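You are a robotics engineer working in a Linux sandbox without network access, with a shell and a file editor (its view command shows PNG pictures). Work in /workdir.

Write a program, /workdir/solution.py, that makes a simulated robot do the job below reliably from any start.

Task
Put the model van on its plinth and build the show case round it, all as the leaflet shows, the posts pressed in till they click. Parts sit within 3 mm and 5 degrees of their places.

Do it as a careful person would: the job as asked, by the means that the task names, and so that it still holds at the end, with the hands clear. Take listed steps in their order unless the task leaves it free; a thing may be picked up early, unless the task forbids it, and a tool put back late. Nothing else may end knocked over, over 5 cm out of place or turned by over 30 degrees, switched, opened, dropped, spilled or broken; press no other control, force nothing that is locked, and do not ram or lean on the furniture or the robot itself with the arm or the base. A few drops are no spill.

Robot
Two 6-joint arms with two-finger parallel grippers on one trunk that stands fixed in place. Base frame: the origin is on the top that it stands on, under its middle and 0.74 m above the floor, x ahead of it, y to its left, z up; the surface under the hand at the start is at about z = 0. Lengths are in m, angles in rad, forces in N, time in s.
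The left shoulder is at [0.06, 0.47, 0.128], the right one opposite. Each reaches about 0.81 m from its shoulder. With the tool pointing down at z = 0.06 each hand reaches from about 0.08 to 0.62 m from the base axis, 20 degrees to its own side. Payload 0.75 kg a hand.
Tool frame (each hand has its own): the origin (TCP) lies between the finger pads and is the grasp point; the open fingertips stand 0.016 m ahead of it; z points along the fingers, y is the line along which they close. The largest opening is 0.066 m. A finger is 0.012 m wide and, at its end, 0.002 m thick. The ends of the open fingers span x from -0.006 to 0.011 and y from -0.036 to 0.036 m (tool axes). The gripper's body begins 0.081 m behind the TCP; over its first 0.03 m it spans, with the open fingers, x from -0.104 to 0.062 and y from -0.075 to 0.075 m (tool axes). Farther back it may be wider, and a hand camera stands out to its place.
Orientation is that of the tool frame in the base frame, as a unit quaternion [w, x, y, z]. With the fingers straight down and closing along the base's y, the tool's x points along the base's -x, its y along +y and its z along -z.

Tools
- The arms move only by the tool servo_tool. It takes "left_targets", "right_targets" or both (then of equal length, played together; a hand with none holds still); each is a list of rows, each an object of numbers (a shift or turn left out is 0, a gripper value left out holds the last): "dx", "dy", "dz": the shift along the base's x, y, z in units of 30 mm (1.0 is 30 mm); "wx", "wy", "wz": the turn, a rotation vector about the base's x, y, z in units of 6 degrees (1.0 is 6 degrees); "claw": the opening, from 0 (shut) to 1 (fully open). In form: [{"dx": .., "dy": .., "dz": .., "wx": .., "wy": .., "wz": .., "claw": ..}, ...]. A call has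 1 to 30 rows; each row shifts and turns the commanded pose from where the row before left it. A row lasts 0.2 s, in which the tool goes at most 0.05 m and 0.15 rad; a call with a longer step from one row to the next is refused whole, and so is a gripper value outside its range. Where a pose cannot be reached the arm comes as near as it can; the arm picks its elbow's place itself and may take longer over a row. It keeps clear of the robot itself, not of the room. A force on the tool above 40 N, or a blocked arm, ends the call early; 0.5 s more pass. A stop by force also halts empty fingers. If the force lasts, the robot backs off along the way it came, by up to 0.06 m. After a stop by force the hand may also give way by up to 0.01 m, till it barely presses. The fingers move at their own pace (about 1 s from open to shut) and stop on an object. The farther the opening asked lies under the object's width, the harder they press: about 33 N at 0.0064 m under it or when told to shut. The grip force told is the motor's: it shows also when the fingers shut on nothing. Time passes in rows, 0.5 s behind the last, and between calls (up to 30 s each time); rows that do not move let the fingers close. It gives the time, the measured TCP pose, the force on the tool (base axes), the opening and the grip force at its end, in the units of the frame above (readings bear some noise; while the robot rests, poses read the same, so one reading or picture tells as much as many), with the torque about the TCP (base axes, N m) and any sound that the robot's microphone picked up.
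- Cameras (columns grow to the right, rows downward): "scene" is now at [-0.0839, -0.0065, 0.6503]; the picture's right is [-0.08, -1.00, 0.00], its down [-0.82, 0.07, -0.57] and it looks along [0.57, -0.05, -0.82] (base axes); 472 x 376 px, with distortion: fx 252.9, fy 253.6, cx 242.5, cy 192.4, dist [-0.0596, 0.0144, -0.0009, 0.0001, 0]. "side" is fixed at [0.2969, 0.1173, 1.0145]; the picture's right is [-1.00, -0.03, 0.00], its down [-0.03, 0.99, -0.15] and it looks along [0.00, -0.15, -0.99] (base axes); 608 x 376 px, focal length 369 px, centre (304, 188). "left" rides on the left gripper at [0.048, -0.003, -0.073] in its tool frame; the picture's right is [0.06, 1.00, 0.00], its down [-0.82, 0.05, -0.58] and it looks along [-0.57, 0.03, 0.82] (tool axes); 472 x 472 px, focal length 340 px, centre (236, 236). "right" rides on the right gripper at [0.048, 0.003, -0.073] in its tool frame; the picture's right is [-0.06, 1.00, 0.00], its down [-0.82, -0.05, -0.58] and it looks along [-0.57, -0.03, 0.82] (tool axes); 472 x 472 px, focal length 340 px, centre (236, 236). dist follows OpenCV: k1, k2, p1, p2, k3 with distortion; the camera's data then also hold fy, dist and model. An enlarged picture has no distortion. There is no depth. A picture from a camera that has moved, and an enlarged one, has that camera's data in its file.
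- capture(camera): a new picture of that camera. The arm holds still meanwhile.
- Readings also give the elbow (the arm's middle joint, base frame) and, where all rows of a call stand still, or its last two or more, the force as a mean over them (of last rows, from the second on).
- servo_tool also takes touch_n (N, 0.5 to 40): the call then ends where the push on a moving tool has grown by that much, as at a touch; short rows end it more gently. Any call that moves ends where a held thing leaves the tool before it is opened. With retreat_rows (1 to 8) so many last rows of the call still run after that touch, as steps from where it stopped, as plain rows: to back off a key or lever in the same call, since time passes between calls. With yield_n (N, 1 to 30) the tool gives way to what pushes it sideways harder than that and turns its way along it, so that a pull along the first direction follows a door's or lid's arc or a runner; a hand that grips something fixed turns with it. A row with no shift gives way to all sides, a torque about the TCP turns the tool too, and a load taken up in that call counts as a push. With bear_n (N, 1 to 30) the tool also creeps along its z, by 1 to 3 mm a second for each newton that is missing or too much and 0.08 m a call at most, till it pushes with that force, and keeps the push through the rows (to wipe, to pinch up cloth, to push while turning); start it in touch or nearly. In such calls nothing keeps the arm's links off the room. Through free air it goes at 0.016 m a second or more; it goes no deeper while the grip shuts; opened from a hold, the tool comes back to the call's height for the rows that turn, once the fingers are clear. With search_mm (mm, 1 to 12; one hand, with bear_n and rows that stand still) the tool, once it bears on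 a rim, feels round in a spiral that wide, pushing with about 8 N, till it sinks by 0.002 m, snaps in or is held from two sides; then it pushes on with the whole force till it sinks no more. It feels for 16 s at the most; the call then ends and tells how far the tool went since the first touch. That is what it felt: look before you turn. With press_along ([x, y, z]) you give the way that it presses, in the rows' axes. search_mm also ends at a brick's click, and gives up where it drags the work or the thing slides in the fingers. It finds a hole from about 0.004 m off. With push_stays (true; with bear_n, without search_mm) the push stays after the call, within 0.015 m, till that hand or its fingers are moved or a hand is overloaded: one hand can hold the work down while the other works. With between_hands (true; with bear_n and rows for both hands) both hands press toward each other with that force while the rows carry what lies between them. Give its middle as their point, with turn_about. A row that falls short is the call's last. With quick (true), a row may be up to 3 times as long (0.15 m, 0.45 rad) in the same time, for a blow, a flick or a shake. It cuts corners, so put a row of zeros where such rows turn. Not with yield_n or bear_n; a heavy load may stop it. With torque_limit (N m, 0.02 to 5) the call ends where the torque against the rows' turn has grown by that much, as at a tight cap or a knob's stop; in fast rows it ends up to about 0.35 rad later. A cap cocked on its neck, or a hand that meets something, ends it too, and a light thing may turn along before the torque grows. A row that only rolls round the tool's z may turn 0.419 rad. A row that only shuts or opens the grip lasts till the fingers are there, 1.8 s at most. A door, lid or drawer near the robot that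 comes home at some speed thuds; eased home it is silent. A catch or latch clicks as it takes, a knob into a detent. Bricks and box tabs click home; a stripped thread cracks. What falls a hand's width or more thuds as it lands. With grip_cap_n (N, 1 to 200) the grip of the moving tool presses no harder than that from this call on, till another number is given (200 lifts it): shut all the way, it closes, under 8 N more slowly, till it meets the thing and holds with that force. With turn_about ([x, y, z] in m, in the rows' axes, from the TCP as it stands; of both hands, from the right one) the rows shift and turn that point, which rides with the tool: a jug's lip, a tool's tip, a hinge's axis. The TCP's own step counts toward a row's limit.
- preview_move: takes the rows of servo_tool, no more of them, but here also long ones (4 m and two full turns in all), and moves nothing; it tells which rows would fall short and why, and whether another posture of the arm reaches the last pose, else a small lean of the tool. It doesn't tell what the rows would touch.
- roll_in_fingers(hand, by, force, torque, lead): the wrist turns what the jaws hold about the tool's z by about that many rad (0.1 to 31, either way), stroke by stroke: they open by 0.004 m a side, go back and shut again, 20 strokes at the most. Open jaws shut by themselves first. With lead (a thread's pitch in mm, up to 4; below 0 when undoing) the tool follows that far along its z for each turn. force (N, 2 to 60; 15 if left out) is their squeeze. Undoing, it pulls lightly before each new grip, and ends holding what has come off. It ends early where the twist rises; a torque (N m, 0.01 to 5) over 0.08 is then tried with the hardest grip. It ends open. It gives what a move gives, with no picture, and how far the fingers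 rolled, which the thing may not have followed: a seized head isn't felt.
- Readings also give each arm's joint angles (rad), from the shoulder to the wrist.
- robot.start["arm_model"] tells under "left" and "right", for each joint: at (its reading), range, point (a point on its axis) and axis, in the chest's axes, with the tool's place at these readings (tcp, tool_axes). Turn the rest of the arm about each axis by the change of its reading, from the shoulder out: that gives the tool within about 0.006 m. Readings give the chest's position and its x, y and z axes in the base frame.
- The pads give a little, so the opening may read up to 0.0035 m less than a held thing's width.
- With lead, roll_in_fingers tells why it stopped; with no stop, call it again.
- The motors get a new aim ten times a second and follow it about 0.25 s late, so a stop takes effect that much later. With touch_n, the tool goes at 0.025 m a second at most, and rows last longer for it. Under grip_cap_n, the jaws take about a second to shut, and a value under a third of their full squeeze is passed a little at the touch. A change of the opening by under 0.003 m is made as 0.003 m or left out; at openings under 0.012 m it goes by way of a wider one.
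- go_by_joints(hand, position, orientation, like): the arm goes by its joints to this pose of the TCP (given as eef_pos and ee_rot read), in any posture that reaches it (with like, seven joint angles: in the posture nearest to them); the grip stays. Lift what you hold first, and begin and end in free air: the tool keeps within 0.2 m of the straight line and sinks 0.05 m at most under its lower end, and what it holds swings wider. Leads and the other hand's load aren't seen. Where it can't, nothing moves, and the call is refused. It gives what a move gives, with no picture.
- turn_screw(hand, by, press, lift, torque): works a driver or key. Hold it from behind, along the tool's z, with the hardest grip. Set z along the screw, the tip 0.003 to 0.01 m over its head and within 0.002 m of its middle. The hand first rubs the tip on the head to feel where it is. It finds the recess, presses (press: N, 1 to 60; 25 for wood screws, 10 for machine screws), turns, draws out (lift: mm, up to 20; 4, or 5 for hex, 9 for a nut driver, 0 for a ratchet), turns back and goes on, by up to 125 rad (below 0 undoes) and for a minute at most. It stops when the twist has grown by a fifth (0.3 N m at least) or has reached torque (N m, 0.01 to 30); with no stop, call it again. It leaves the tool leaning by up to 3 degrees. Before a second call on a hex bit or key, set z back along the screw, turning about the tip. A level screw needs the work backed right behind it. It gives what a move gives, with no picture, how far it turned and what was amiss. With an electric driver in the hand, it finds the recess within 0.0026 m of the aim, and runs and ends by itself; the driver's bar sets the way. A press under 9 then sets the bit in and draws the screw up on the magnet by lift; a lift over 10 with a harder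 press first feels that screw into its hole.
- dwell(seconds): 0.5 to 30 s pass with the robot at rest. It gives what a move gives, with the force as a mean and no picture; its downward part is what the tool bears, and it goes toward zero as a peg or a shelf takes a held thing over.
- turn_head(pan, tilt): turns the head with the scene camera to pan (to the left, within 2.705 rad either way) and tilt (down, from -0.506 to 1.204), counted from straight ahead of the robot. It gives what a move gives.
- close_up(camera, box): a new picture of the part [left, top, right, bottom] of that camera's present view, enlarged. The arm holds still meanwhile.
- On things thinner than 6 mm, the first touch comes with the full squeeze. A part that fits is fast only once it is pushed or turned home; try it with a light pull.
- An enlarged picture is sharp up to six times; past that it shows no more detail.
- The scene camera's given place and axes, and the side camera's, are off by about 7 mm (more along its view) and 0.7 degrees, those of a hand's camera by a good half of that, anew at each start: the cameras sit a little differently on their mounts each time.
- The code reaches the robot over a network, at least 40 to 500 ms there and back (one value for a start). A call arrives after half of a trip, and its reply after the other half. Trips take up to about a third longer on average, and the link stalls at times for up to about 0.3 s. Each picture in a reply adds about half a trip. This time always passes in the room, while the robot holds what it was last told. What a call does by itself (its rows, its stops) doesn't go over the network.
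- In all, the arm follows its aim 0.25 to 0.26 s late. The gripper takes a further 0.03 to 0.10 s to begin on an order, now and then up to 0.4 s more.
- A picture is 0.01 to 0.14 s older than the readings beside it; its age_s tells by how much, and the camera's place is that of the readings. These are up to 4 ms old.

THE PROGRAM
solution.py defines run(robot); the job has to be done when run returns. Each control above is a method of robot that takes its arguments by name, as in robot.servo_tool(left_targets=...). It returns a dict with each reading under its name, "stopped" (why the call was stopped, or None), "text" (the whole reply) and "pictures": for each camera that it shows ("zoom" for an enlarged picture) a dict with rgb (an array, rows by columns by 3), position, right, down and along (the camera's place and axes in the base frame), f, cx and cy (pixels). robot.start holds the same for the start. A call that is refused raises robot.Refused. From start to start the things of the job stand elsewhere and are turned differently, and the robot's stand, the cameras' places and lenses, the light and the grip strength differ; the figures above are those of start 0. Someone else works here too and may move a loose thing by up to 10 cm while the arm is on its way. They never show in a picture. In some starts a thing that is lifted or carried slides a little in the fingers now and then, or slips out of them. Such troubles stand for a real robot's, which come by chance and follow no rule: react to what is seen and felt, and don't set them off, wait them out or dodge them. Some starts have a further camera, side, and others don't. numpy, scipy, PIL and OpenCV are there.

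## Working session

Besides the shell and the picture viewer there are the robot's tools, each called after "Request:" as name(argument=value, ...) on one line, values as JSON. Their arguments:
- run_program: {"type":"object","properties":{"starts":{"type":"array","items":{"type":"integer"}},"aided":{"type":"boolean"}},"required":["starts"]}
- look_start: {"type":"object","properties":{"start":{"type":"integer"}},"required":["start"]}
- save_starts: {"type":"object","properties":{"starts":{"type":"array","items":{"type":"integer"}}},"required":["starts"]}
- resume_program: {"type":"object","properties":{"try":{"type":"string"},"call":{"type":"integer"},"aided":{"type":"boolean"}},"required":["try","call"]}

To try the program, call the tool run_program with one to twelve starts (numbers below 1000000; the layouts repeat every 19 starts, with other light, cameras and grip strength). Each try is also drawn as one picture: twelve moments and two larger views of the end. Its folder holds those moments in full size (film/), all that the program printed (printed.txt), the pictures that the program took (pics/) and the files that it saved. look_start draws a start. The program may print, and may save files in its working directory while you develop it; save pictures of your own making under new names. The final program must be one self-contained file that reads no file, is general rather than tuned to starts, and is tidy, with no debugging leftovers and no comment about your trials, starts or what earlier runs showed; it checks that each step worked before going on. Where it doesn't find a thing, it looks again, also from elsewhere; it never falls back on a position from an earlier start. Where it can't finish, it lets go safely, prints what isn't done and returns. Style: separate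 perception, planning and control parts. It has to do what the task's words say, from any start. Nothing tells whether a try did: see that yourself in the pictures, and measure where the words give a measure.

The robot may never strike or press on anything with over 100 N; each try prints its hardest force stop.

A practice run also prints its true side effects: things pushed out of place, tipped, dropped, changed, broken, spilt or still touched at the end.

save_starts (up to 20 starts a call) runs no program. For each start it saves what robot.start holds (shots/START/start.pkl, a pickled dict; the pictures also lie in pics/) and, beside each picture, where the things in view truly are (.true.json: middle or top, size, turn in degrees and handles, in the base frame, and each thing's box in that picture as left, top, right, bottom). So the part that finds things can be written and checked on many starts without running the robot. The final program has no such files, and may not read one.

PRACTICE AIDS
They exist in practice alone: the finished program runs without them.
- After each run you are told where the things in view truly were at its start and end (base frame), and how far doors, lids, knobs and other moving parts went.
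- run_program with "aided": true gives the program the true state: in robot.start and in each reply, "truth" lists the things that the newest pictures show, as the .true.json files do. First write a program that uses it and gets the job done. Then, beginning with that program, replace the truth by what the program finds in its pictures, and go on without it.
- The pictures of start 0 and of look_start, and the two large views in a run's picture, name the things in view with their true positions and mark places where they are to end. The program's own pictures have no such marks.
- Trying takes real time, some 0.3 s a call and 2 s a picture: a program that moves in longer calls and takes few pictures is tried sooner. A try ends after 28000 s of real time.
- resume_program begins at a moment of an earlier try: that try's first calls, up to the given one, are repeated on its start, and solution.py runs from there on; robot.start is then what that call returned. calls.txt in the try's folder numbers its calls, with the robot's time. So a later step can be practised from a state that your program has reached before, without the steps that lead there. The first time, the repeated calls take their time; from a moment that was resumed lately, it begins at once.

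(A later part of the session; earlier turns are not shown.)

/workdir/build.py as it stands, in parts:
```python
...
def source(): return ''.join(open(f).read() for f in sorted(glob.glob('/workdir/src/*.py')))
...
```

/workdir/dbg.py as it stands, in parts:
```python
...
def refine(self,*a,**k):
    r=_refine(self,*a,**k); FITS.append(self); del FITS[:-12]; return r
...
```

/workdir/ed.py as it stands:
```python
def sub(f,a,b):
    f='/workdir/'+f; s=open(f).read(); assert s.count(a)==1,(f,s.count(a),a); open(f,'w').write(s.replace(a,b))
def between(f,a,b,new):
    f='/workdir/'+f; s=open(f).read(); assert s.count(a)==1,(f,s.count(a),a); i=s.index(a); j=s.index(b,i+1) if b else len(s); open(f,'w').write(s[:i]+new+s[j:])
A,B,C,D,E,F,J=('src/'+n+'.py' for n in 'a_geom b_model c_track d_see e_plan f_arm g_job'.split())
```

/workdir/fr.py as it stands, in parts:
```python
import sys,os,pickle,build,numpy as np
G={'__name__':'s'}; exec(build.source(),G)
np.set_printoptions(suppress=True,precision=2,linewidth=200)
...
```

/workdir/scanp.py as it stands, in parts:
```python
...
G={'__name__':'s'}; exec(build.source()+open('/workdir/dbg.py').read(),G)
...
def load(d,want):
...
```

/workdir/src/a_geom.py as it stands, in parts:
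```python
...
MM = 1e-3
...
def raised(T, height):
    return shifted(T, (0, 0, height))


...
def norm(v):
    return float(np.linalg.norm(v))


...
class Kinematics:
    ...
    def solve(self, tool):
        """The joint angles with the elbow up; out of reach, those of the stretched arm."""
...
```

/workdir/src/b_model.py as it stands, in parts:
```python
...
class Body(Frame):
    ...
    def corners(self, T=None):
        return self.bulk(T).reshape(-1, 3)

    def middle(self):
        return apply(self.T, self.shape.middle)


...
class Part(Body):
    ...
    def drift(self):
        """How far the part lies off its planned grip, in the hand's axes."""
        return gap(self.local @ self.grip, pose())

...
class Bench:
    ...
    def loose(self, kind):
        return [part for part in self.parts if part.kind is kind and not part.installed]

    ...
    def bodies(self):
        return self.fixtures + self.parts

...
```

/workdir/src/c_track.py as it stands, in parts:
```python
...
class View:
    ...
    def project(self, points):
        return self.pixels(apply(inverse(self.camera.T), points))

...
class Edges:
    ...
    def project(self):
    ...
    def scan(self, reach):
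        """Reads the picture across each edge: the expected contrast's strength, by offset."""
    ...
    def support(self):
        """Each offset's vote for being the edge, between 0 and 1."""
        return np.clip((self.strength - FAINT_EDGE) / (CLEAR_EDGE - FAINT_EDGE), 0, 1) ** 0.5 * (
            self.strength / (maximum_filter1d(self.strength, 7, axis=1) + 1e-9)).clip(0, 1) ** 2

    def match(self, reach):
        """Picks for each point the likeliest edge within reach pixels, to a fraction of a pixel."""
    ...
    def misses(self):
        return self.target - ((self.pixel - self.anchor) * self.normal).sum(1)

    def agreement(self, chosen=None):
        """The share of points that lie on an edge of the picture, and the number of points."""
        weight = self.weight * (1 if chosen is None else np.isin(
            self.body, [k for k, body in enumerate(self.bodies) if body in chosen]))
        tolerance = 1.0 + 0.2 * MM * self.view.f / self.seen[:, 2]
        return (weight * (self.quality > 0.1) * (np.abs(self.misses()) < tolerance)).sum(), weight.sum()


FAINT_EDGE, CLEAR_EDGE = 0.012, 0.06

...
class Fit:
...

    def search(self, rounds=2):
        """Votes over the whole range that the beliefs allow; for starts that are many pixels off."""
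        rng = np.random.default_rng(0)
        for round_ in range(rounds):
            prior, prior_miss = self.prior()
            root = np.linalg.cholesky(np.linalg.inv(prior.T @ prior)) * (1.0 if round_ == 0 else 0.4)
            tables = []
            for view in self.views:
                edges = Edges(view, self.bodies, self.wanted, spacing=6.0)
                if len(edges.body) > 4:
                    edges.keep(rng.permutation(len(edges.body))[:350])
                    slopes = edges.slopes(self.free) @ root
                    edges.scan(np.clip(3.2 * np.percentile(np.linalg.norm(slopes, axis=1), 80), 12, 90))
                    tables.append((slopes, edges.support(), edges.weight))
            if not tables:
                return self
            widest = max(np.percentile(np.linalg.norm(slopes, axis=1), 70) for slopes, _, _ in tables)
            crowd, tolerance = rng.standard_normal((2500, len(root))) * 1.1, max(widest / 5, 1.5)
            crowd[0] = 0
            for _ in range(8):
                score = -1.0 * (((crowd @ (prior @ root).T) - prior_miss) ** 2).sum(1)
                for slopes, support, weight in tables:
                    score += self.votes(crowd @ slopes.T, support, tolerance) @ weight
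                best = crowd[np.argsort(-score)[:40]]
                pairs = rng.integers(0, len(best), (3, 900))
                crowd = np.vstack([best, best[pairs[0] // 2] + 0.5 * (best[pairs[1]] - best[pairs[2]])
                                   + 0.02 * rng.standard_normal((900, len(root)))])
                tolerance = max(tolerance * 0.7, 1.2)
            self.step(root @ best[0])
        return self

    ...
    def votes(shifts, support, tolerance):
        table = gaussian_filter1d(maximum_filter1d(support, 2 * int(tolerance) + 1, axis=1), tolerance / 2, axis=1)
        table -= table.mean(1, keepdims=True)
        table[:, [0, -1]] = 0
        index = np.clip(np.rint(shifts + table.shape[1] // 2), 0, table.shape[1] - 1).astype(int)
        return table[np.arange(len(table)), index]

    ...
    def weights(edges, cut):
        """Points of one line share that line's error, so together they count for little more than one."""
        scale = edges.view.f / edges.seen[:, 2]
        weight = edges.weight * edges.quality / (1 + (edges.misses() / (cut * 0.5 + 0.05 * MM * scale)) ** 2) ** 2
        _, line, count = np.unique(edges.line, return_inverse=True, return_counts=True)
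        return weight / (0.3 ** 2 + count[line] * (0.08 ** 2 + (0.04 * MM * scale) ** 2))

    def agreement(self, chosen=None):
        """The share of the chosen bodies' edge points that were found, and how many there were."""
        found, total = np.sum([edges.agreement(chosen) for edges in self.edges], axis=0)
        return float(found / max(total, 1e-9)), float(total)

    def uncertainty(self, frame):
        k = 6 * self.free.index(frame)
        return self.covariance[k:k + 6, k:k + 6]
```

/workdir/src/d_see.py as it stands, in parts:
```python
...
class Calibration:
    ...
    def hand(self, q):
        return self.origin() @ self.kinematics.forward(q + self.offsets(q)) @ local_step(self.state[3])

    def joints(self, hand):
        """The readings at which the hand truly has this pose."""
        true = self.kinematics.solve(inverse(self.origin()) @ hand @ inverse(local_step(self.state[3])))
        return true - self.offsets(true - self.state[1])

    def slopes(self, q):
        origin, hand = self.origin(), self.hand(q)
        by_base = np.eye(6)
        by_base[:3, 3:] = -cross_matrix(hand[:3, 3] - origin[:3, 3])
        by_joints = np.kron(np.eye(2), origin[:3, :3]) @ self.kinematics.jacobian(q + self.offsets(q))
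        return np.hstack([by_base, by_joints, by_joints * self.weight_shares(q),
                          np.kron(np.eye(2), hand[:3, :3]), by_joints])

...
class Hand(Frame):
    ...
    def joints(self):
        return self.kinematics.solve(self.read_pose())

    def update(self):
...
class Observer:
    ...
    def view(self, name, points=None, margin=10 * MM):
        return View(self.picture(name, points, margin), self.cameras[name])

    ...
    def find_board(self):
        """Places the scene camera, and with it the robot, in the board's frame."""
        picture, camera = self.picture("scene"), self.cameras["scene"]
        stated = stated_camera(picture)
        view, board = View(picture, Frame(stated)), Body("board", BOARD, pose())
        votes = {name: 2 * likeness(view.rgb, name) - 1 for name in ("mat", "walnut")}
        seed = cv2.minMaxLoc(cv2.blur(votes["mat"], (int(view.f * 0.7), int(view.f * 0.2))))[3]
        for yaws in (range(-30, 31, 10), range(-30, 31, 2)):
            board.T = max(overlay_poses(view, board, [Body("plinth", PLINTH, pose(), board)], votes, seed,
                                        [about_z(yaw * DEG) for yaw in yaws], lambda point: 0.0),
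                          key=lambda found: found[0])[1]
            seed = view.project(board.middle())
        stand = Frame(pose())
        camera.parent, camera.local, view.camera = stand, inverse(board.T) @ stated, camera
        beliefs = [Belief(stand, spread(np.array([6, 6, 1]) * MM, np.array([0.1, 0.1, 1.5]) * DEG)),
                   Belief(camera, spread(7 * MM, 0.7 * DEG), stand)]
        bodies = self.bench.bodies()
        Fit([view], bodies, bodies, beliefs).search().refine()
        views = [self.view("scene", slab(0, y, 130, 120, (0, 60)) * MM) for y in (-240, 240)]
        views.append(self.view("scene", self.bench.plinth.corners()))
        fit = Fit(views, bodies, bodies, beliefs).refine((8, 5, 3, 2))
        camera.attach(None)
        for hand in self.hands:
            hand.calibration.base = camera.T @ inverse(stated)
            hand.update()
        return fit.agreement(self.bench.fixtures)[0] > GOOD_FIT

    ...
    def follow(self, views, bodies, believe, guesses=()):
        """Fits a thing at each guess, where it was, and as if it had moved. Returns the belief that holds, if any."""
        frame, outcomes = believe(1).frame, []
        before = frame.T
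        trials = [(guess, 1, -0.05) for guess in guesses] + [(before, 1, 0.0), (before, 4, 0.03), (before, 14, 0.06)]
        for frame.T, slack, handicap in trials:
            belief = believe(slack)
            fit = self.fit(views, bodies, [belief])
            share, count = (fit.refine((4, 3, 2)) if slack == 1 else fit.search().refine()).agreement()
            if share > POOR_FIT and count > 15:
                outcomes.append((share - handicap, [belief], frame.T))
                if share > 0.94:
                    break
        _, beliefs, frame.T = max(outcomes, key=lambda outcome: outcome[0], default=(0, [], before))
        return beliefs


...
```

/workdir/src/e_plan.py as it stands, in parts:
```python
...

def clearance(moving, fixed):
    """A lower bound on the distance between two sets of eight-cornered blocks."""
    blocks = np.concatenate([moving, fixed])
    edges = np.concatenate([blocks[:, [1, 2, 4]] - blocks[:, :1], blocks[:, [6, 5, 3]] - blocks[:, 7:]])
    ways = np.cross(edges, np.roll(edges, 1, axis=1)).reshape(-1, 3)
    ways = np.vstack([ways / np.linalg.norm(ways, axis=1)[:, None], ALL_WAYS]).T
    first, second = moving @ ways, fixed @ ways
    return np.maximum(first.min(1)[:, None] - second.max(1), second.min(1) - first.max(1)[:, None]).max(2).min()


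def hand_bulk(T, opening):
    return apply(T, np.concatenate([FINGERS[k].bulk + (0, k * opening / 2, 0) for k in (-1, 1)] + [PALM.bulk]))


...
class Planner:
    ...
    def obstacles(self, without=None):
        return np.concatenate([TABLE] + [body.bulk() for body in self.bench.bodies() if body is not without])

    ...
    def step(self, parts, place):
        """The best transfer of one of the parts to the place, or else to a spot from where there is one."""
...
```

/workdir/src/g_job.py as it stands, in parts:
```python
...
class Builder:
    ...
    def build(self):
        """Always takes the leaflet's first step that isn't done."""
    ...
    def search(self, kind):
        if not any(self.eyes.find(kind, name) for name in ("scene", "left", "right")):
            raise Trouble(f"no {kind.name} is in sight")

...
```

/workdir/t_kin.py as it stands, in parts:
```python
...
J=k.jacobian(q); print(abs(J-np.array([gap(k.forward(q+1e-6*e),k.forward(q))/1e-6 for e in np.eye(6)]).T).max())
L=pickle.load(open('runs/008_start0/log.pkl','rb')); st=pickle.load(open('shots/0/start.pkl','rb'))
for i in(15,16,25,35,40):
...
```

View /workdir/pics/a.png

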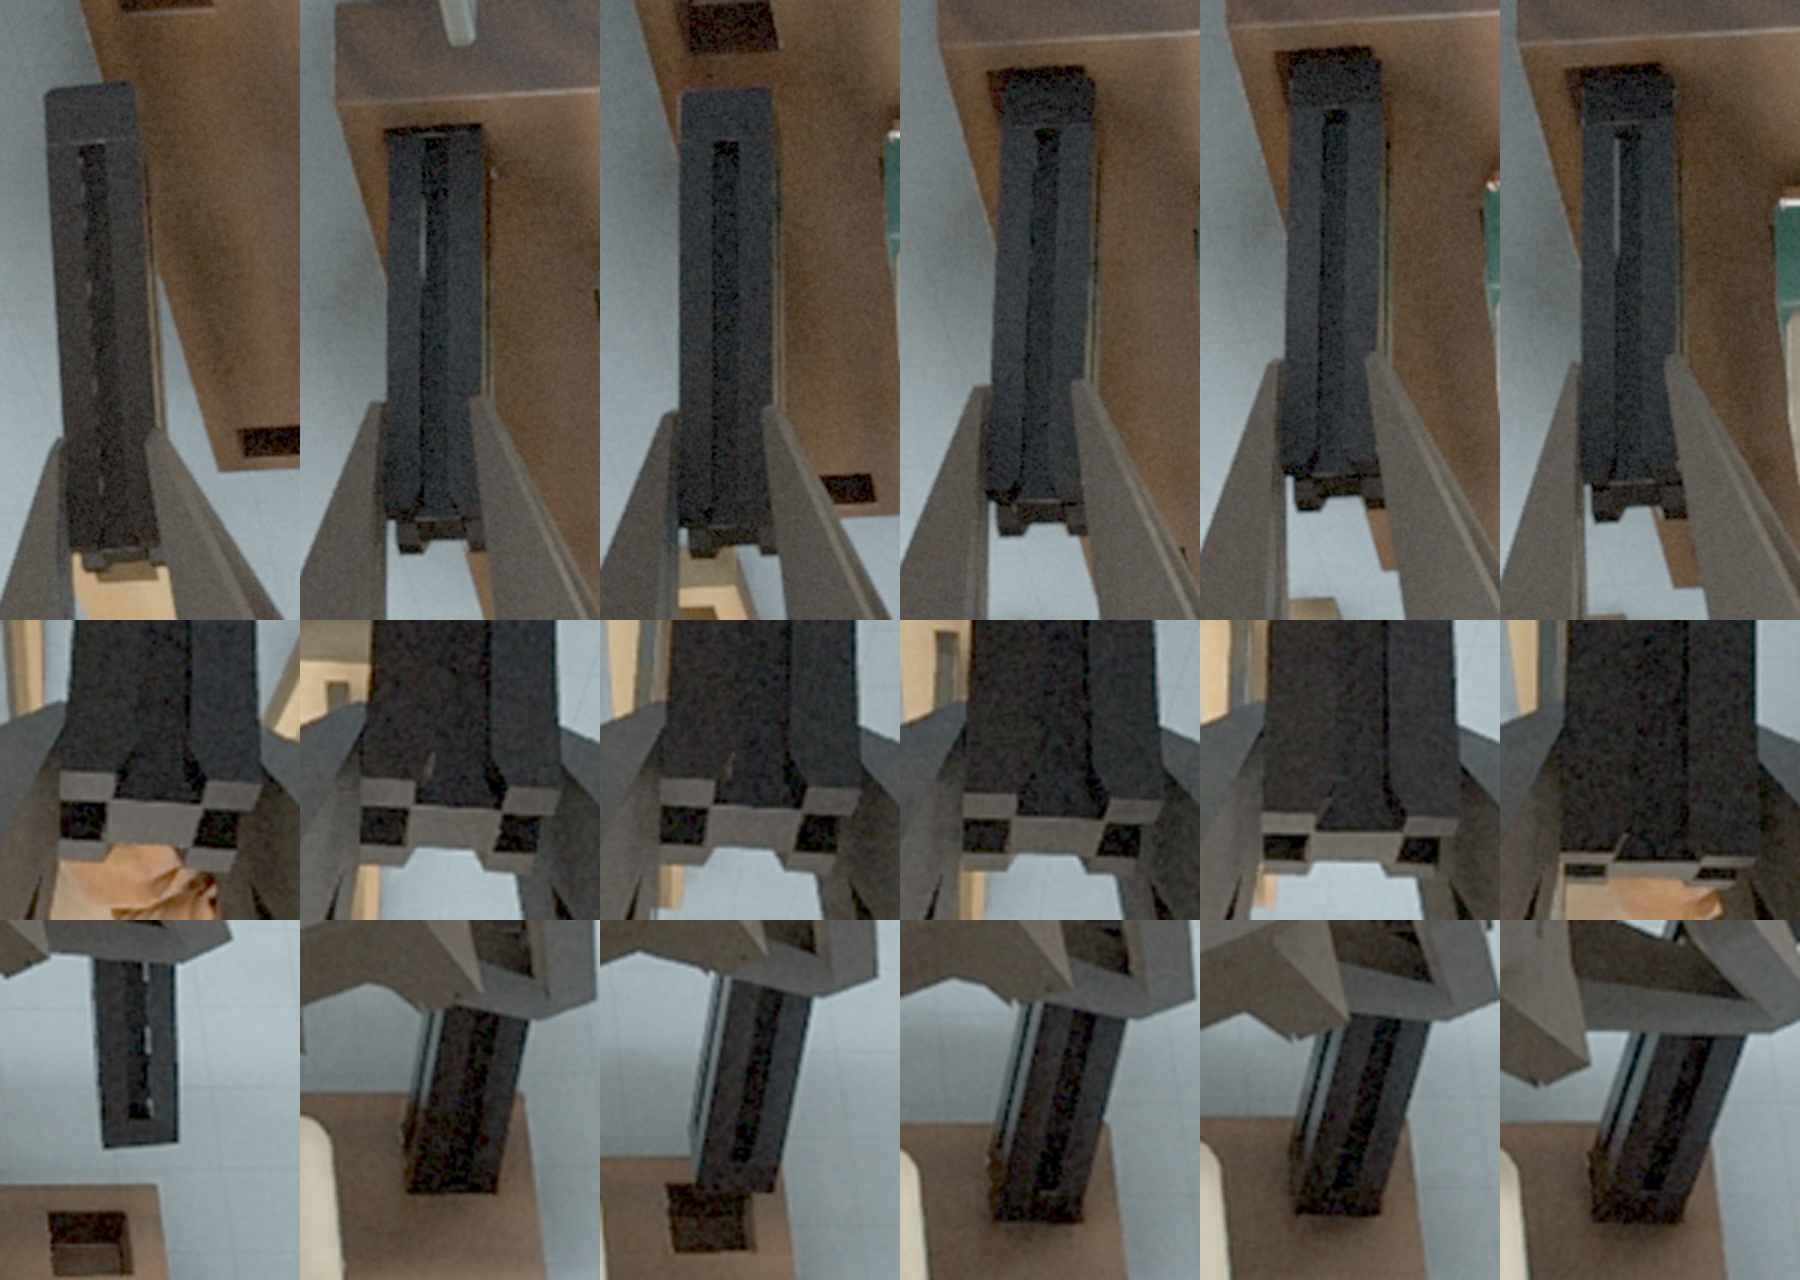

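```bash
cd /workdir && cat > t1.py <<'EOF'
from scanp import *
for L,b,p,views in load('/workdir/runs/021_start8',lambda L,st:L['id'] in (17,18,19,21)):
    T=p.T; print('#',L['id'],'drift',G['mmdeg'](p.drift()))
    for dz in (0,-3,-6,-8,-10,-12,-15,5,10):
        p.T=T@G['pose']((0,0,dz*1e-3))
        fit=b.eyes.fit(views,[p],[G['part_belief'](p,4)]).refine((4,3,2))
        sc=[]
        for e in fit.edges:
            ok=(e.quality>0.1)*(np.abs(e.misses())<1+0.2e-3*e.view.f/e.seen[:,2]); _,line,cnt=np.unique(e.line,return_inverse=True,return_counts=True)
            w=e.weight/np.sqrt(cnt[line]+3); sc.append(((w*ok).sum(),w.sum()))
        sc=np.sum(sc,0)
        print(dz,'%.2f/%d'%fit.agreement(),'%.2f'%(sc[0]/sc[1]),G['mmdeg'](G['gap'](p.T,T)))
EOF
python t1.py
```

```text
# 17 drift [ 8.77  0.12  4.7  -0.29 -6.22  0.69]
0 0.95/187 0.92 [ 0.   -0.   -0.01  0.    0.02  0.05]
-3 0.86/184 0.76 [ 0.1  -0.55 -3.17 -0.37  0.1   0.14]
-6 0.83/189 0.72 [ 0.25 -0.91 -5.93 -0.31  0.05  0.11]
-8 0.84/191 0.74 [ 0.39 -1.19 -8.29 -0.32  0.03  0.32]
-10 0.86/194 0.77 [ 0.45 -1.42 -9.49 -0.43  0.02  0.29]
-12 0.84/197 0.76 [  0.59  -1.79 -11.79  -0.42  -0.12  -0.01]
-15 0.83/199 0.76 [  0.75  -2.23 -14.74  -0.38  -0.28  -0.54]
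5 0.84/183 0.74 [-0.17  0.5   4.82 -0.38  0.03  0.16]
10 0.85/184 0.76 [-0.35  1.11  9.68 -0.46  0.    0.18]
# 18 drift [ 4.15  0.39 -3.1  -0.64 -7.44 -0.1 ]
0 0.85/150 0.76 [ 0.08 -0.12  0.03 -0.32 -0.07  0.34]
-3 0.85/150 0.77 [ 0.04 -0.17 -3.12 -0.33 -0.    0.51]
-6 0.86/145 0.75 [ 0.13 -0.24 -6.4  -0.32 -0.21  0.19]
-8 0.99/143 0.98 [ 0.12 -0.22 -8.99  0.03 -0.22 -0.6 ]
-10 0.99/141 0.98 [ 0.12 -0.22 -8.99  0.04 -0.22 -0.59]
-12 0.94/144 0.89 [  0.15  -0.35 -12.96  -0.29  -0.28   0.03]
-15 0.90/143 0.81 [  0.15  -0.54 -14.97  -0.58  -0.29  -0.01]
5 0.83/150 0.75 [ 0.13 -0.03  5.89 -0.24 -0.24  0.07]
10 0.76/159 0.70 [ 0.12  0.04 10.25 -0.21 -0.25  0.08]
# 19 drift [ 4.58  0.07 -2.74 -0.42 -6.67  0.23]
0 0.86/147 0.77 [-0.02  0.05 -0.19  0.09  0.02 -0.08]
-3 0.86/147 0.77 [ 0.    0.11 -3.1   0.25  0.01 -0.09]
-6 0.85/144 0.75 [ 0.01  0.14 -6.29  0.24  0.   -0.02]
-8 0.99/146 0.99 [-0.02  0.37 -8.26  0.69  0.02 -0.15]
-10 0.90/147 0.82 [ -0.03   0.23 -10.02   0.38   0.06  -0.12]
-12 0.91/145 0.83 [ -0.05   0.56 -12.25   0.93   0.1   -0.14]
-15 0.92/145 0.86 [ -0.13   0.29 -14.92   0.34   0.2    0.05]
5 0.83/144 0.73 [-0.03  0.09  4.84  0.33  0.03 -0.15]
10 0.79/142 0.72 [-0.14  0.07 10.05  0.22  0.24  0.29]
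# 21 drift [-0.82  0.4  -9.72  0.39 -3.74 -1.03]
0 0.90/166 0.88 [-0.02 -0.02  0.03 -0.08  0.03 -0.15]
-3 0.83/167 0.77 [-0.11  0.14 -3.28  0.1   0.06 -0.16]
-6 0.84/158 0.76 [-0.18  0.25 -6.52  0.04  0.06 -0.22]
-8 0.84/158 0.74 [-0.23  0.34 -8.33  0.08  0.07 -0.2 ]
-10 0.81/162 0.69 [ -0.3    0.43 -10.32   0.09   0.09  -0.13]
-12 0.87/163 0.77 [ -0.35   0.44 -12.14  -0.08   0.11  -0.13]
-15 0.83/163 0.69 [ -0.36   0.55 -15.33  -0.04   0.03  -0.32]
5 0.84/148 0.81 [ 0.09 -0.19  3.88  0.01  0.   -0.23]
10 0.77/148 0.76 [ 0.2  -0.46 10.18 -0.04  0.17 -0.25]
```

```bash
cd /workdir && cat > t2.py <<'EOF'
"""recovery of synthetic slides in the fingers"""
from scanp import *
import time,collections
rng=np.random.default_rng(1); res=collections.defaultdict(list); t=0
for run in sys.argv[1:]:
  for L,b,p,views in load('/workdir/runs/'+run,lambda L,st:st['parts'][L['part']][3] in('left','right') and L['id']%2==0):
    T=p.T; fit=b.eyes.fit(views,[p],[G['part_belief'](p,4)]).refine((3,2)); s0=fit.agreement()[0]; T=p.T
    for k in range(2):
        local=G['inverse'](p.parent.T)@T
        up=p.parent.T[2,:3].copy(); up[1]=0
        d=up*rng.uniform(4,12)*1e-3+rng.normal(size=3)*(1e-3,0,1e-3)
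        p.local=G['pose'](d,G['about_y'](rng.uniform(-8,8)*np.pi/180))@local
        t0=time.process_time(); ok=b.eyes.follow(views,[p],lambda slack:G['part_belief'](p,slack)); t+=time.process_time()-t0
        e=np.abs(p.corners()-p.corners(T)).max()*1e3; res[p.name].append(e)
        if e>2: print(run,L['id'],p.name,bool(ok),'%.2f'%s0,'%.2f'%G['FITS'][-1].agreement()[0],G['mmdeg'](G['gap'](p.T,T)).round(1))
for n,v in res.items(): print(n,len(v),'bad',int(np.sum(np.array(v)>2)),'median %.2f'%np.median(v))
print('time',t/sum(map(len,res.values())))
EOF
(python t2.py 021_start5 021_start0 021_start1 | tail -6) 
```

```text
van 8 bad 1 median 0.03
post 52 bad 19 median 0.05
long pane 24 bad 1 median 0.05
short pane 24 bad 1 median 0.03
lid 6 bad 0 median 0.02
time 0.8586567148157908
```

```bash
cd /workdir && python - <<'EOF'
from ed import *
sub(C,'''            crowd[0] = 0
''','''            crowd[0] = 0
            axes = np.linalg.eigh(sum(slopes.T @ slopes for slopes, _, _ in tables))[1].T
            sweeps = (axes[:, None] * np.linspace(-4, 4, 81)[:, None]).reshape(-1, len(root))
''')
sub(C,'''                crowd = np.vstack([best, best[pairs[0] // 2] + 0.5 * (best[pairs[1]] - best[pairs[2]])
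''','''                crowd = np.vstack([best, best[0] + sweeps,
                                   best[pairs[0] // 2] + 0.5 * (best[pairs[1]] - best[pairs[2]])
''')
EOF
python t2.py 021_start5 021_start0 021_start1 | tail -30
```

```text
021_start5 20 post True 0.86 0.85 [-0.1 -0.7 10.  -2.2  0.2  0.7]
021_start5 20 post True 0.86 0.85 [-0.1 -0.7 10.  -2.2  0.2  0.7]
021_start5 22 post True 0.97 0.74 [ 0.9  5.4 11.7  2.4 -0.6  0.2]
021_start5 24 post True 0.97 0.76 [-0.1 -0.6  9.6 -2.4  0.3  0.8]
021_start5 24 post True 0.97 0.76 [-0.1 -0.6  9.6 -2.4  0.3  0.8]
021_start5 34 post True 0.98 0.90 [-0.2  2.2  0.2  2.   0.2 -0. ]
021_start5 44 post True 0.98 0.81 [-1.   0.1  9.5 -0.1  1.5 -0.2]
021_start5 54 post True 0.98 0.89 [-0.2  3.6 -0.1  3.2  0.2 -0.3]
021_start0 12 van False 0.72 0.42 [-0.   0.6  9.9 -1.  -0.  -0. ]
021_start0 24 post True 0.99 0.80 [ 0.  -0.1  9.5 -1.2  0.   0.9]
021_start0 32 post True 0.94 0.72 [-0.8  0.5 10.4 -0.2  0.8  0.2]
021_start0 32 post True 0.94 0.90 [-0.1  0.1  1.1 -1.5 -0.2 -0.2]
021_start0 34 post True 0.96 0.72 [-0.2  3.6  8.7  4.4  0.4 -0.4]
021_start0 34 post True 0.96 0.74 [ 0.  -0.   7.5 -0.5  0.1  0.1]
021_start0 70 short pane True 0.99 0.97 [ 3.4  0.   0.  -0.  -0.   0.1]
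021_start1 18 post True 0.97 0.72 [ 0.1  0.1 12.9 -0.3  0.   0.4]
021_start1 28 post True 0.96 0.74 [-0.1  2.1  9.2  3.4  0.2 -0.5]
021_start1 44 post True 0.89 0.74 [-0.7  0.2  9.4 -0.6  0.5  0.2]
021_start1 48 post True 1.00 0.96 [-0.4  5.2 -0.   4.7  0.4 -0. ]
021_start1 54 post True 1.00 0.94 [ 0.  -0.8  3.6 -2.9 -0.1  0.1]
van 8 bad 1 median 0.03
post 52 bad 18 median 0.03
long pane 24 bad 0 median 0.04
short pane 24 bad 1 median 0.02
lid 6 bad 0 median 0.02
time 0.8951828067017547
```

```bash
cd /workdir && cat > t3.py <<'EOF'
from scanp import *
rows=[]
for run,k in (('021_start5',44),('021_start0',32)):
  for L,b,p,views in load('/workdir/runs/'+run,lambda L,st:L['id']==k):
    T=p.T
    p.T=T@G['pose']((0,0,0.010))
    fit=b.eyes.fit(views,[p],[G['part_belief'](p,14)]); 
    E=[G['Edges'](v,b.eyes.bodies(),[p],spacing=6.0) for v in views]
    prior,miss=fit.prior(); print('prior miss',miss); root=np.linalg.cholesky(np.linalg.inv(prior.T@prior))
    for e in E:
        sl=e.slopes(fit.free)@root; print(len(e.body),'reach',3.2*np.percentile(np.linalg.norm(sl,axis=1),80) if len(sl) else 0, 'ends',(np.abs(e.direction[:,2])<0.5).sum(), e.weight[np.abs(e.direction[:,2])<0.5].sum())
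        e.match(2)
    rows.append(G['sheet'](E))
    for z in range(-14,3,2):
        sc=0
        for e in E:
            if len(e.body)>4:
                e.scan(90); sh=e.slopes(fit.free)@np.r_[T[:3,2]*z*1e-3,0,0,0]; sc+=fit.votes(sh[None],e.support(),1.5)@e.weight
        print(z,np.round(sc,1),end=' ')
    print()
    fit.search(1); print(G['mmdeg'](G['gap'](p.T,T)))
cv2.imwrite('/workdir/pics/a.png',np.vstack(rows))
EOF
python t3.py
```

```text
prior miss [-0.    0.75  0.   -1.5  -0.    0.01]
38 reach 71.47013591450417 ends 16 16.0
27 reach 77.61702620729585 ends 8 8.0
12 reach 42.85362251228784 ends 4 4.0
-14 [36.5] -12 [37.5] -10 [50.4] -8 [40.7] -6 [37.1] -4 [37.8] -2 [36.6] 0 [40.9] 2 [37.9] 
[0.09 0.25 0.31 0.29 0.05 0.1 ]
prior miss [ 0.   -2.29  0.    2.11 -0.   -0.9 ]
54 reach 79.35557176559111 ends 19 19.0
33 reach 67.71142593303004 ends 14 14.0
9 reach 52.0672155896197 ends 5 5.0
-14 [45.8] -12 [39.8] -10 [49.5] -8 [50.8] -6 [38.7] -4 [40.7] -2 [40.5] 0 [44.7] 2 [40.7] 
[-0.54  0.06  1.23 -0.91  0.75  0.06]
```

View /workdir/pics/a.png

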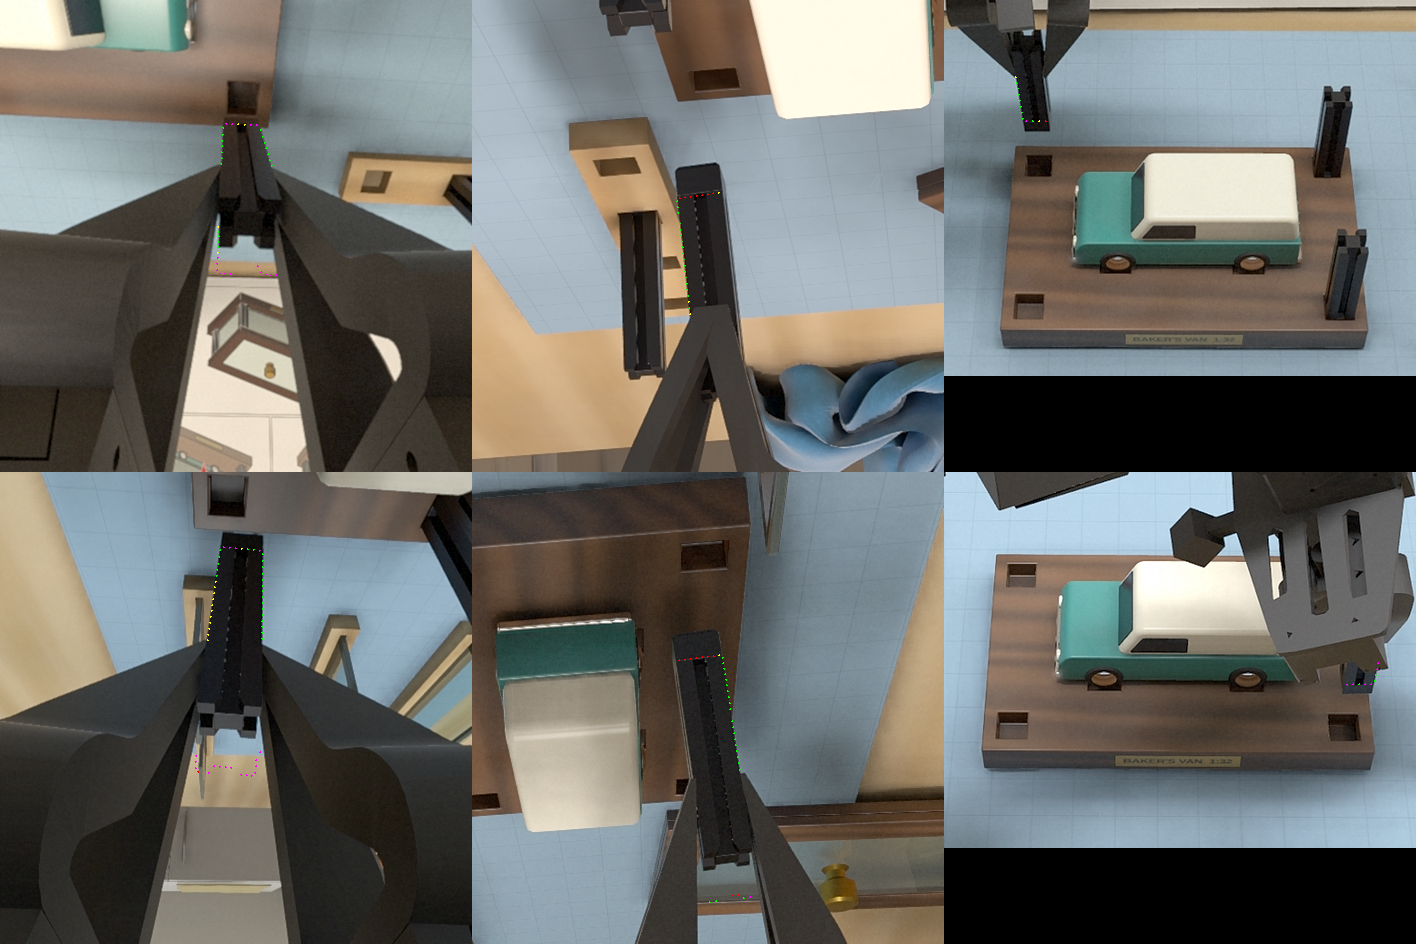

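```bash
cd /workdir && python - <<'EOF'
from ed import *
sub(C,'def search(self, rounds=2):','def search(self, scales=(1.0, 1.0, 0.4)):')
sub(C,'for round_ in range(rounds):','for scale in scales:')
sub(C,'* (1.0 if round_ == 0 else 0.4)','* scale')
EOF
python t2.py 021_start5 021_start0 021_start1 | tail -30
```

```text
021_start5 20 post True 0.86 0.86 [-0.1 -0.7 10.  -2.1  0.2  0.7]
021_start5 20 post True 0.86 0.85 [-0.1 -0.7 10.  -2.2  0.2  0.7]
021_start5 44 post True 0.98 0.82 [-1.   0.1  9.5 -0.1  1.5 -0.2]
021_start5 46 post True 0.88 0.81 [-5.8 -1.1  6.3 -0.9  1.2 -0.4]
021_start5 80 short pane True 0.97 0.97 [ 2.3  0.   0.  -0.  -0.  -0. ]
021_start0 12 van False 0.71 0.39 [-0.   0.6  9.9 -1.  -0.  -0. ]
021_start0 24 post True 0.99 0.80 [ 0.  -0.2  9.5 -1.3 -0.   0.7]
021_start0 32 post True 0.94 0.81 [-0.1  0.7  1.3  3.9  0.2  0.2]
021_start0 32 post True 0.94 0.83 [-0.3  2.5 -0.1  2.4  0.2  0.1]
021_start0 84 long pane True 0.98 0.98 [ 0.   3.   0.   0.1 -0.   0.1]
021_start1 18 post True 0.97 0.75 [ 0.1  0.1 12.9 -0.4  0.   0.4]
021_start1 44 post True 0.90 0.72 [-0.7  0.2  9.4 -0.6  0.4  0.2]
021_start1 48 post True 1.00 0.97 [-0.4  5.3 -0.   4.8  0.4 -0. ]
021_start1 50 post True 0.89 0.89 [-0.1  2.1 -0.   1.8  0.1 -0.4]
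021_start1 54 post True 1.00 0.95 [-0.3  3.9 -0.   3.5  0.3 -0.1]
van 8 bad 1 median 0.03
post 52 bad 12 median 0.01
long pane 24 bad 1 median 0.06
short pane 24 bad 1 median 0.02
lid 6 bad 0 median 0.02
time 1.0209722191929804
```

```bash
cd /workdir && python - <<'EOF'
from ed import *
sub(C,'''            axes = np.linalg.eigh(sum(slopes.T @ slopes for slopes, _, _ in tables))[1].T
            sweeps = (axes[:, None] * np.linspace(-4, 4, 81)[:, None]).reshape(-1, len(root))
''','''            own_axes = np.linalg.solve(root, np.eye(len(root), 3) @ self.free[0].T[:3, :3]).T
            sweeps = np.vstack([np.outer(np.linspace(-4, 4, 81), axis / norm(axis)) for axis in own_axes])
''')
EOF
python t2.py 021_start5 021_start0 021_start1 | tail -30; sed -i 's/scales=(1.0, 1.0, 0.4)/scales=(1.0, 0.4)/' src/c_track.py;  python t2.py 021_start5 021_start0 021_start1 | tail -6
```

```text
021_start5 54 post True 0.98 0.89 [-0.2  3.6 -0.1  3.2  0.2 -0.3]
021_start0 12 van False 0.71 0.37 [-0.   0.6  9.9 -1.  -0.  -0. ]
021_start0 24 post True 0.99 0.81 [ 0.  -0.2  9.5 -1.2  0.   0.8]
021_start0 32 post True 0.94 0.80 [-0.1  0.7  1.3  3.9  0.2  0.2]
021_start0 32 post True 0.94 0.83 [-0.2  2.5 -0.1  2.4  0.2  0.1]
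021_start1 18 post True 0.97 0.92 [-0.3 -3.1 -1.2 -5.4  0.3 -0.4]
021_start1 44 post True 0.90 0.91 [-0.1  2.  -0.7  2.2  0.1 -0.1]
021_start1 44 post True 0.90 0.73 [-0.7  0.3  9.5 -0.1  0.5  0.2]
021_start1 48 post True 1.00 0.96 [-0.4  5.3 -0.   4.8  0.4 -0. ]
021_start1 50 post True 0.89 0.89 [-0.1  2.1 -0.   1.8  0.1 -0.3]
021_start1 54 post True 1.00 0.96 [-0.3  3.9 -0.   3.5  0.3 -0.1]
van 8 bad 1 median 0.04
post 52 bad 10 median 0.01
long pane 24 bad 0 median 0.06
short pane 24 bad 0 median 0.02
lid 6 bad 0 median 0.02
time 1.001529387140352
van 8 bad 1 median 0.03
post 52 bad 14 median 0.02
long pane 24 bad 2 median 0.05
short pane 24 bad 1 median 0.03
lid 6 bad 0 median 0.02
time 0.805332893078949
```

```bash
cd /workdir && sed -i 's/scales=(1.0, 0.4)/scales=(1.0, 1.0, 0.4)/' src/c_track.py && cat > t3.py <<'EOF'
from scanp import *
rows=[]
for run,k in eval(sys.argv[1]):
  for L,b,p,views in load('/workdir/runs/'+run,lambda L,st:L['id']==k):
    fit=b.eyes.fit(views,[p],[G['part_belief'](p,14)]).refine((3,2)); print(fit.agreement(),np.sqrt(np.diag(fit.covariance))/G['spread'](1e-3,np.pi/180))
    ims=[]
    for e in fit.edges:
        im=G['draw'](e,2); c=np.clip(e.view.project(p.middle())*2-(150,230),0,e.view.size*2-(300,460)).astype(int); ims.append(im[c[1]:c[1]+460,c[0]:c[0]+300])
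    rows.append(np.hstack(ims+[ims[0]*0]*(3-len(ims))))
cv2.imwrite('/workdir/pics/a.png',np.vstack([np.hstack(rows[i:i+2]) for i in range(0,len(rows),2)]))
EOF
python t3.py "(('021_start1',48),('021_start1',54),('021_start0',32),('021_start0',24))"
```

```text
(1.0, 99.0) [0.05 0.11 0.04 0.1  0.05 0.23]
(1.0, 102.0) [0.05 0.14 0.04 0.13 0.05 0.22]
(0.9350227420402859, 153.9) [0.05 0.1  0.03 0.11 0.06 0.25]
(0.9871794871794872, 78.0) [0.07 0.11 0.04 0.1  0.08 0.26]
```

View /workdir/pics/a.png

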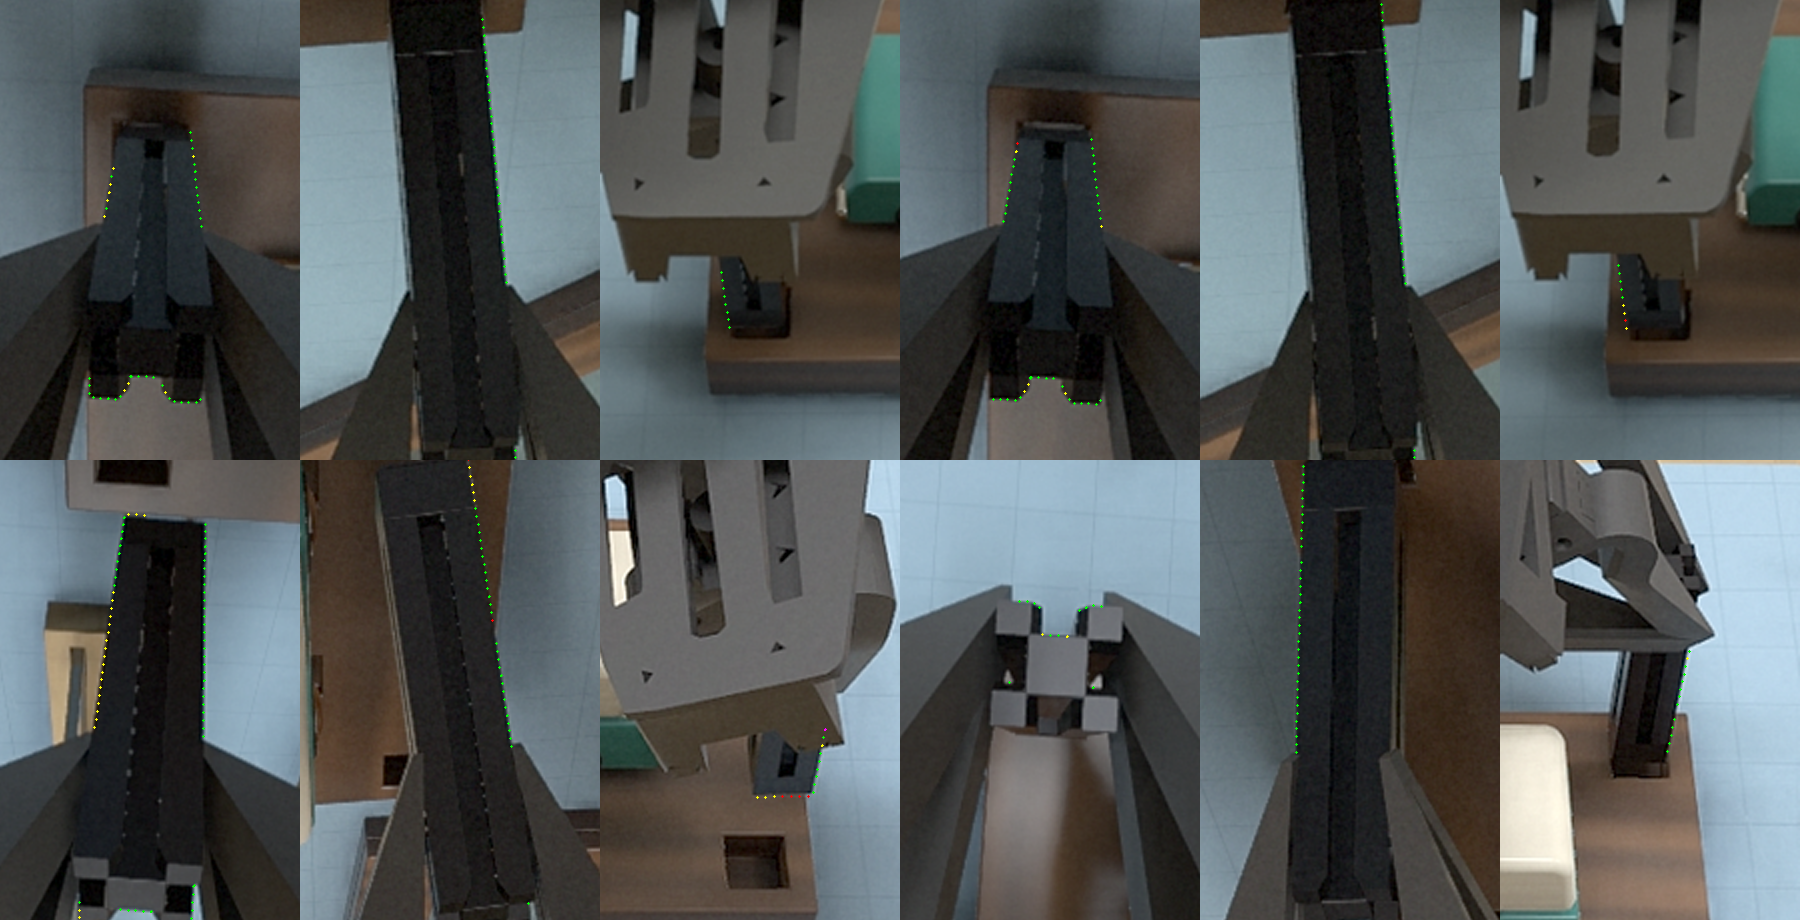

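```bash
cd /workdir && python - <<'EOF'
from ed import *
between(C,'''    def agreement(self, chosen=None):
        """The share of points that lie''','FAINT_EDGE, CLEAR_EDGE =','''    def line_counts(self):
        _, line, count = np.unique(self.line, return_inverse=True, return_counts=True)
        return count[line]

    def agreement(self):
        """The weight of the points that lie on an edge of the picture, that of all, and their number."""
        weight = self.weight / np.sqrt(self.line_counts() + 3)
        tolerance = 1.0 + 0.2 * MM * self.view.f / self.seen[:, 2]
        return weight @ ((self.quality > 0.1) & (np.abs(self.misses()) < tolerance)), weight.sum(), self.weight.sum()


''')
sub(C,'''        _, line, count = np.unique(edges.line, return_inverse=True, return_counts=True)
        return weight / (0.3 ** 2 + count[line] *''','''        return weight / (0.3 ** 2 + edges.line_counts() *''')
between(C,'''    def agreement(self, chosen=None):
        """The share of the chosen''','    def uncertainty','''    def agreement(self):
        """The share of the model's edges that were found, with short ones counting more, and the number of points."""
        found, total, count = np.sum([edges.agreement() for edges in self.edges], axis=0)
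        return float(found / max(total, 1e-9)), float(count)

''')
sub(D,'fit.agreement(self.bench.fixtures)[0]','fit.agreement()[0]')
sub(D,'share > 0.94','share > 0.97')
EOF
python t2.py 021_start5 021_start0 021_start1 | tail -30
```

```text
021_start5 54 post True 0.98 0.88 [-0.2  3.6 -0.1  3.2  0.2 -0.3]
021_start0 12 van False 0.72 0.39 [-0.   0.6  9.9 -1.  -0.  -0. ]
021_start0 24 post True 0.98 0.76 [ 0.  -0.2  9.5 -1.2  0.   0.8]
021_start0 32 post True 0.93 0.78 [-0.1  0.7  1.3  3.9  0.2  0.2]
021_start0 32 post True 0.93 0.81 [-0.2  2.5 -0.1  2.4  0.2  0.1]
021_start1 18 post True 0.96 0.88 [-0.3 -3.1 -1.2 -5.4  0.3 -0.4]
021_start1 44 post True 0.89 0.90 [-0.1  2.  -0.7  2.2  0.1 -0.1]
021_start1 44 post True 0.89 0.70 [-0.7  0.3  9.5 -0.1  0.5  0.2]
021_start1 48 post True 1.00 0.95 [-0.4  5.3 -0.   4.8  0.4 -0. ]
021_start1 50 post True 0.90 0.86 [-0.1  2.1 -0.   1.8  0.1 -0.3]
van 8 bad 1 median 0.04
post 52 bad 9 median 0.01
long pane 24 bad 0 median 0.06
short pane 24 bad 0 median 0.02
lid 6 bad 0 median 0.02
time 1.0327196834561392
```

```bash
cd /workdir && cat > slips.py <<'EOF'
import re,sys,glob,numpy as np
for d in sys.argv[1:]:
    tag='';n=0;out=[]
    for l in open(f'/workdir/runs/{d}/o.txt'):
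        if l.startswith('PICK'): tag=' '.join(l.split()[1:3]); n=0
        m=re.search(r'^(#\d+).* part\[([^\]]*)\] off',l)
        if m:
            n+=1; p=np.array(m.group(2).split(),float)
            if n==1 and (np.abs(p[:3]).max()>2 or np.abs(p[3:]).max()>2.5): out.append(f'{m.group(1)} {tag} {p.round(0).astype(int).tolist()}')
    print(d,out)
EOF
python slips.py $(cd runs; ls -d 01[89]* 02*)
```

```text
018_start6 []
019_start6 ['#9 post left [-2, 0, 0, 0, -2, 0]', '#37 long pane [0, 0, 3, 0, 0, 0]', '#43 short pane [-6, 0, 4, 0, -2, 0]', '#49 short pane [-1, 1, 6, -1, -1, 0]']
020_start0 []
020_start1 ['#26 post left [-4, -1, 2, 1, -4, 0]', '#35 post left [-3, 0, 2, 0, -3, -1]', '#62 long pane [-2, 0, 12, 0, -7, 0]']
020_start3 ['#35 post left [-2, 0, 2, 0, -3, 0]', '#53 long pane [0, 0, 4, 0, 0, 0]']
020_start4 ['#29 post left [-2, -1, 2, 1, -2, 0]', '#38 post left [-2, 0, 1, 0, -2, 0]']
021_start0 ['#67 short pane [-2, -1, -3, 0, -5, 0]']
021_start1 ['#77 short pane [-2, 0, 8, 0, -7, 0]', '#84 long pane [0, 0, 3, 0, 0, 0]']
021_start5 ['#32 post left [-2, 1, 0, -1, -3, 1]', '#53 post left [-3, 1, 2, -1, -2, 0]']
021_start8 ['#11 van right [-3, 0, 0, -1, -2, 0]', '#17 post left [-1, 1, 2, 0, -7, 1]', '#35 post left [-2, 1, 0, -1, -3, 0]', '#44 post left [-2, 0, 1, 0, -3, 0]']
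```

```bash
cd /workdir && python - <<'EOF'
from ed import *
sub(D,'''        trials = [(guess, 1, -0.05) for guess in guesses] + [(before, 1, 0.0), (before, 4, 0.03), (before, 14, 0.06)]
''','''        trials = [(guess, 1, -0.05) for guess in guesses] + [(before, 1, 0.0), (before, 4, 0.03), (before, 14, 0.06)]
        if isinstance(frame.parent, Hand):
            trials += [(raised(before, -slide), 8, 0.06) for slide in (5 * MM, 11 * MM)]
''')
EOF
python t2.py 021_start5 021_start0 021_start1 | tail -30
```

```text
021_start5 54 post True 0.98 0.90 [-0.2  3.6 -0.1  3.2  0.2 -0.3]
021_start1 44 post True 0.89 0.92 [-0.1  2.  -0.7  2.3  0.1 -0.1]
van 8 bad 0 median 0.04
post 52 bad 2 median 0.01
long pane 24 bad 0 median 0.06
short pane 24 bad 0 median 0.02
lid 6 bad 0 median 0.02
time 1.7967544052368434
```

```bash
cd /workdir && cat > plan3.py <<'EOF'
import sys,os,pickle,build,numpy as np
src=build.source()
for a,b in eval(sys.argv[1]) if len(sys.argv)>1 else (): assert a in src,a; src=src.replace(a,b)
G={'__name__':'s'}; exec(src,G); np.set_printoptions(suppress=True,precision=2,linewidth=200)
class R: start=pickle.load(open('shots/0/start.pkl','rb'))
for y in (-0.07,-0.02,0.03):
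    b=G['Builder'](R())
    for h in b.hands: h.calibration.base=G['pose']((-0.338,-y,0)); h.update()
    b.bench.fixtures.append(G['Body']('leaflet',G['LEAFLET'],G['pose']((0.2,0,0))))
    out=[]
    for pl in b.bench.places[:-1]:
        if pl.kind is G['VAN']: p=G['Part'](pl.kind,pl.T); b.bench.parts.append(p)
        else:
            t=b.planner.step(b.bench.loose(pl.kind),pl); p=t.part
            room=G['clearance'](G['hand_bulk'](t.goal.T@t.grip,p.kind.opening),b.planner.obstacles(p))
            q=t.hand.calibration.joints(t.goal.T@t.grip)
            out.append('%s %.1f e%.2f t%d r%.0f'%(t.hand.side[0],t.cost,q[2],np.degrees(np.arccos(-(t.goal.T@t.grip)[2,2]))+.5,room*1e3)); p.T=pl.T
        p.installed=True; pl.part=p
    print(y,' | '.join(out))
EOF
python plan3.py; python plan3.py "[('20 * MM, 56 * MM','16 * MM, 49 * MM'),('32 * MM, 62 * MM','30 * MM, 57 * MM')]"
```

```text
-0.07 r 2.8 e1.79 t46 r11 | l 2.1 e0.77 t38 r8 | l 0.3 e0.86 t12 r17 | l 0.1 e0.94 t0 r19 | r 0.3 e0.95 t0 r9 | r 1.2 e0.95 t22 r15 | r 0.5 e1.45 t0 r9 | r 0.1 e1.26 t0 r9
-0.02 l 2.1 e0.78 t38 r10 | l 1.1 e0.72 t22 r12 | l 0.2 e0.90 t0 r19 | l 0.1 e1.21 t0 r19 | r 0.7 e0.91 t12 r8 | r 3.4 e0.76 t38 r8 | r 0.5 e1.26 t0 r9 | r 0.1 e1.00 t0 r9
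0.03 l 1.1 e0.89 t30 r10 | l 0.3 e0.83 t12 r13 | l 0.0 e1.15 t0 r19 | l 0.1 e1.44 t0 r20 | r 1.3 e1.00 t30 r8 | l 2.4 e1.59 t30 r10 | r 0.5 e1.02 t0 r9 | r 0.5 e0.95 t12 r8
-0.07 r 2.8 e1.79 t46 r12 | l 2.7 e0.81 t38 r6 | l 0.3 e0.87 t12 r14 | l 0.1 e0.95 t0 r16 | r 0.3 e0.96 t0 r8 | r 1.2 e0.96 t22 r9 | r 0.6 e1.46 t0 r8 | r 0.2 e1.27 t0 r8
-0.02 l 2.6 e0.79 t38 r6 | l 1.1 e0.74 t22 r8 | l 0.1 e0.91 t0 r17 | l 0.1 e1.22 t0 r16 | r 0.9 e0.92 t12 r6 | r 3.7 e0.73 t38 r10 | r 0.6 e1.27 t0 r8 | r 0.2 e1.01 t0 r8
0.03 l 1.2 e0.71 t22 r8 | l 0.3 e0.84 t12 r11 | l 0.0 e1.16 t0 r17 | l 0.1 e1.44 t0 r18 | r 1.7 e0.85 t22 r6 | l 3.1 e1.60 t30 r5 | r 0.6 e1.04 t0 r8 | r 0.7 e0.97 t12 r6
```

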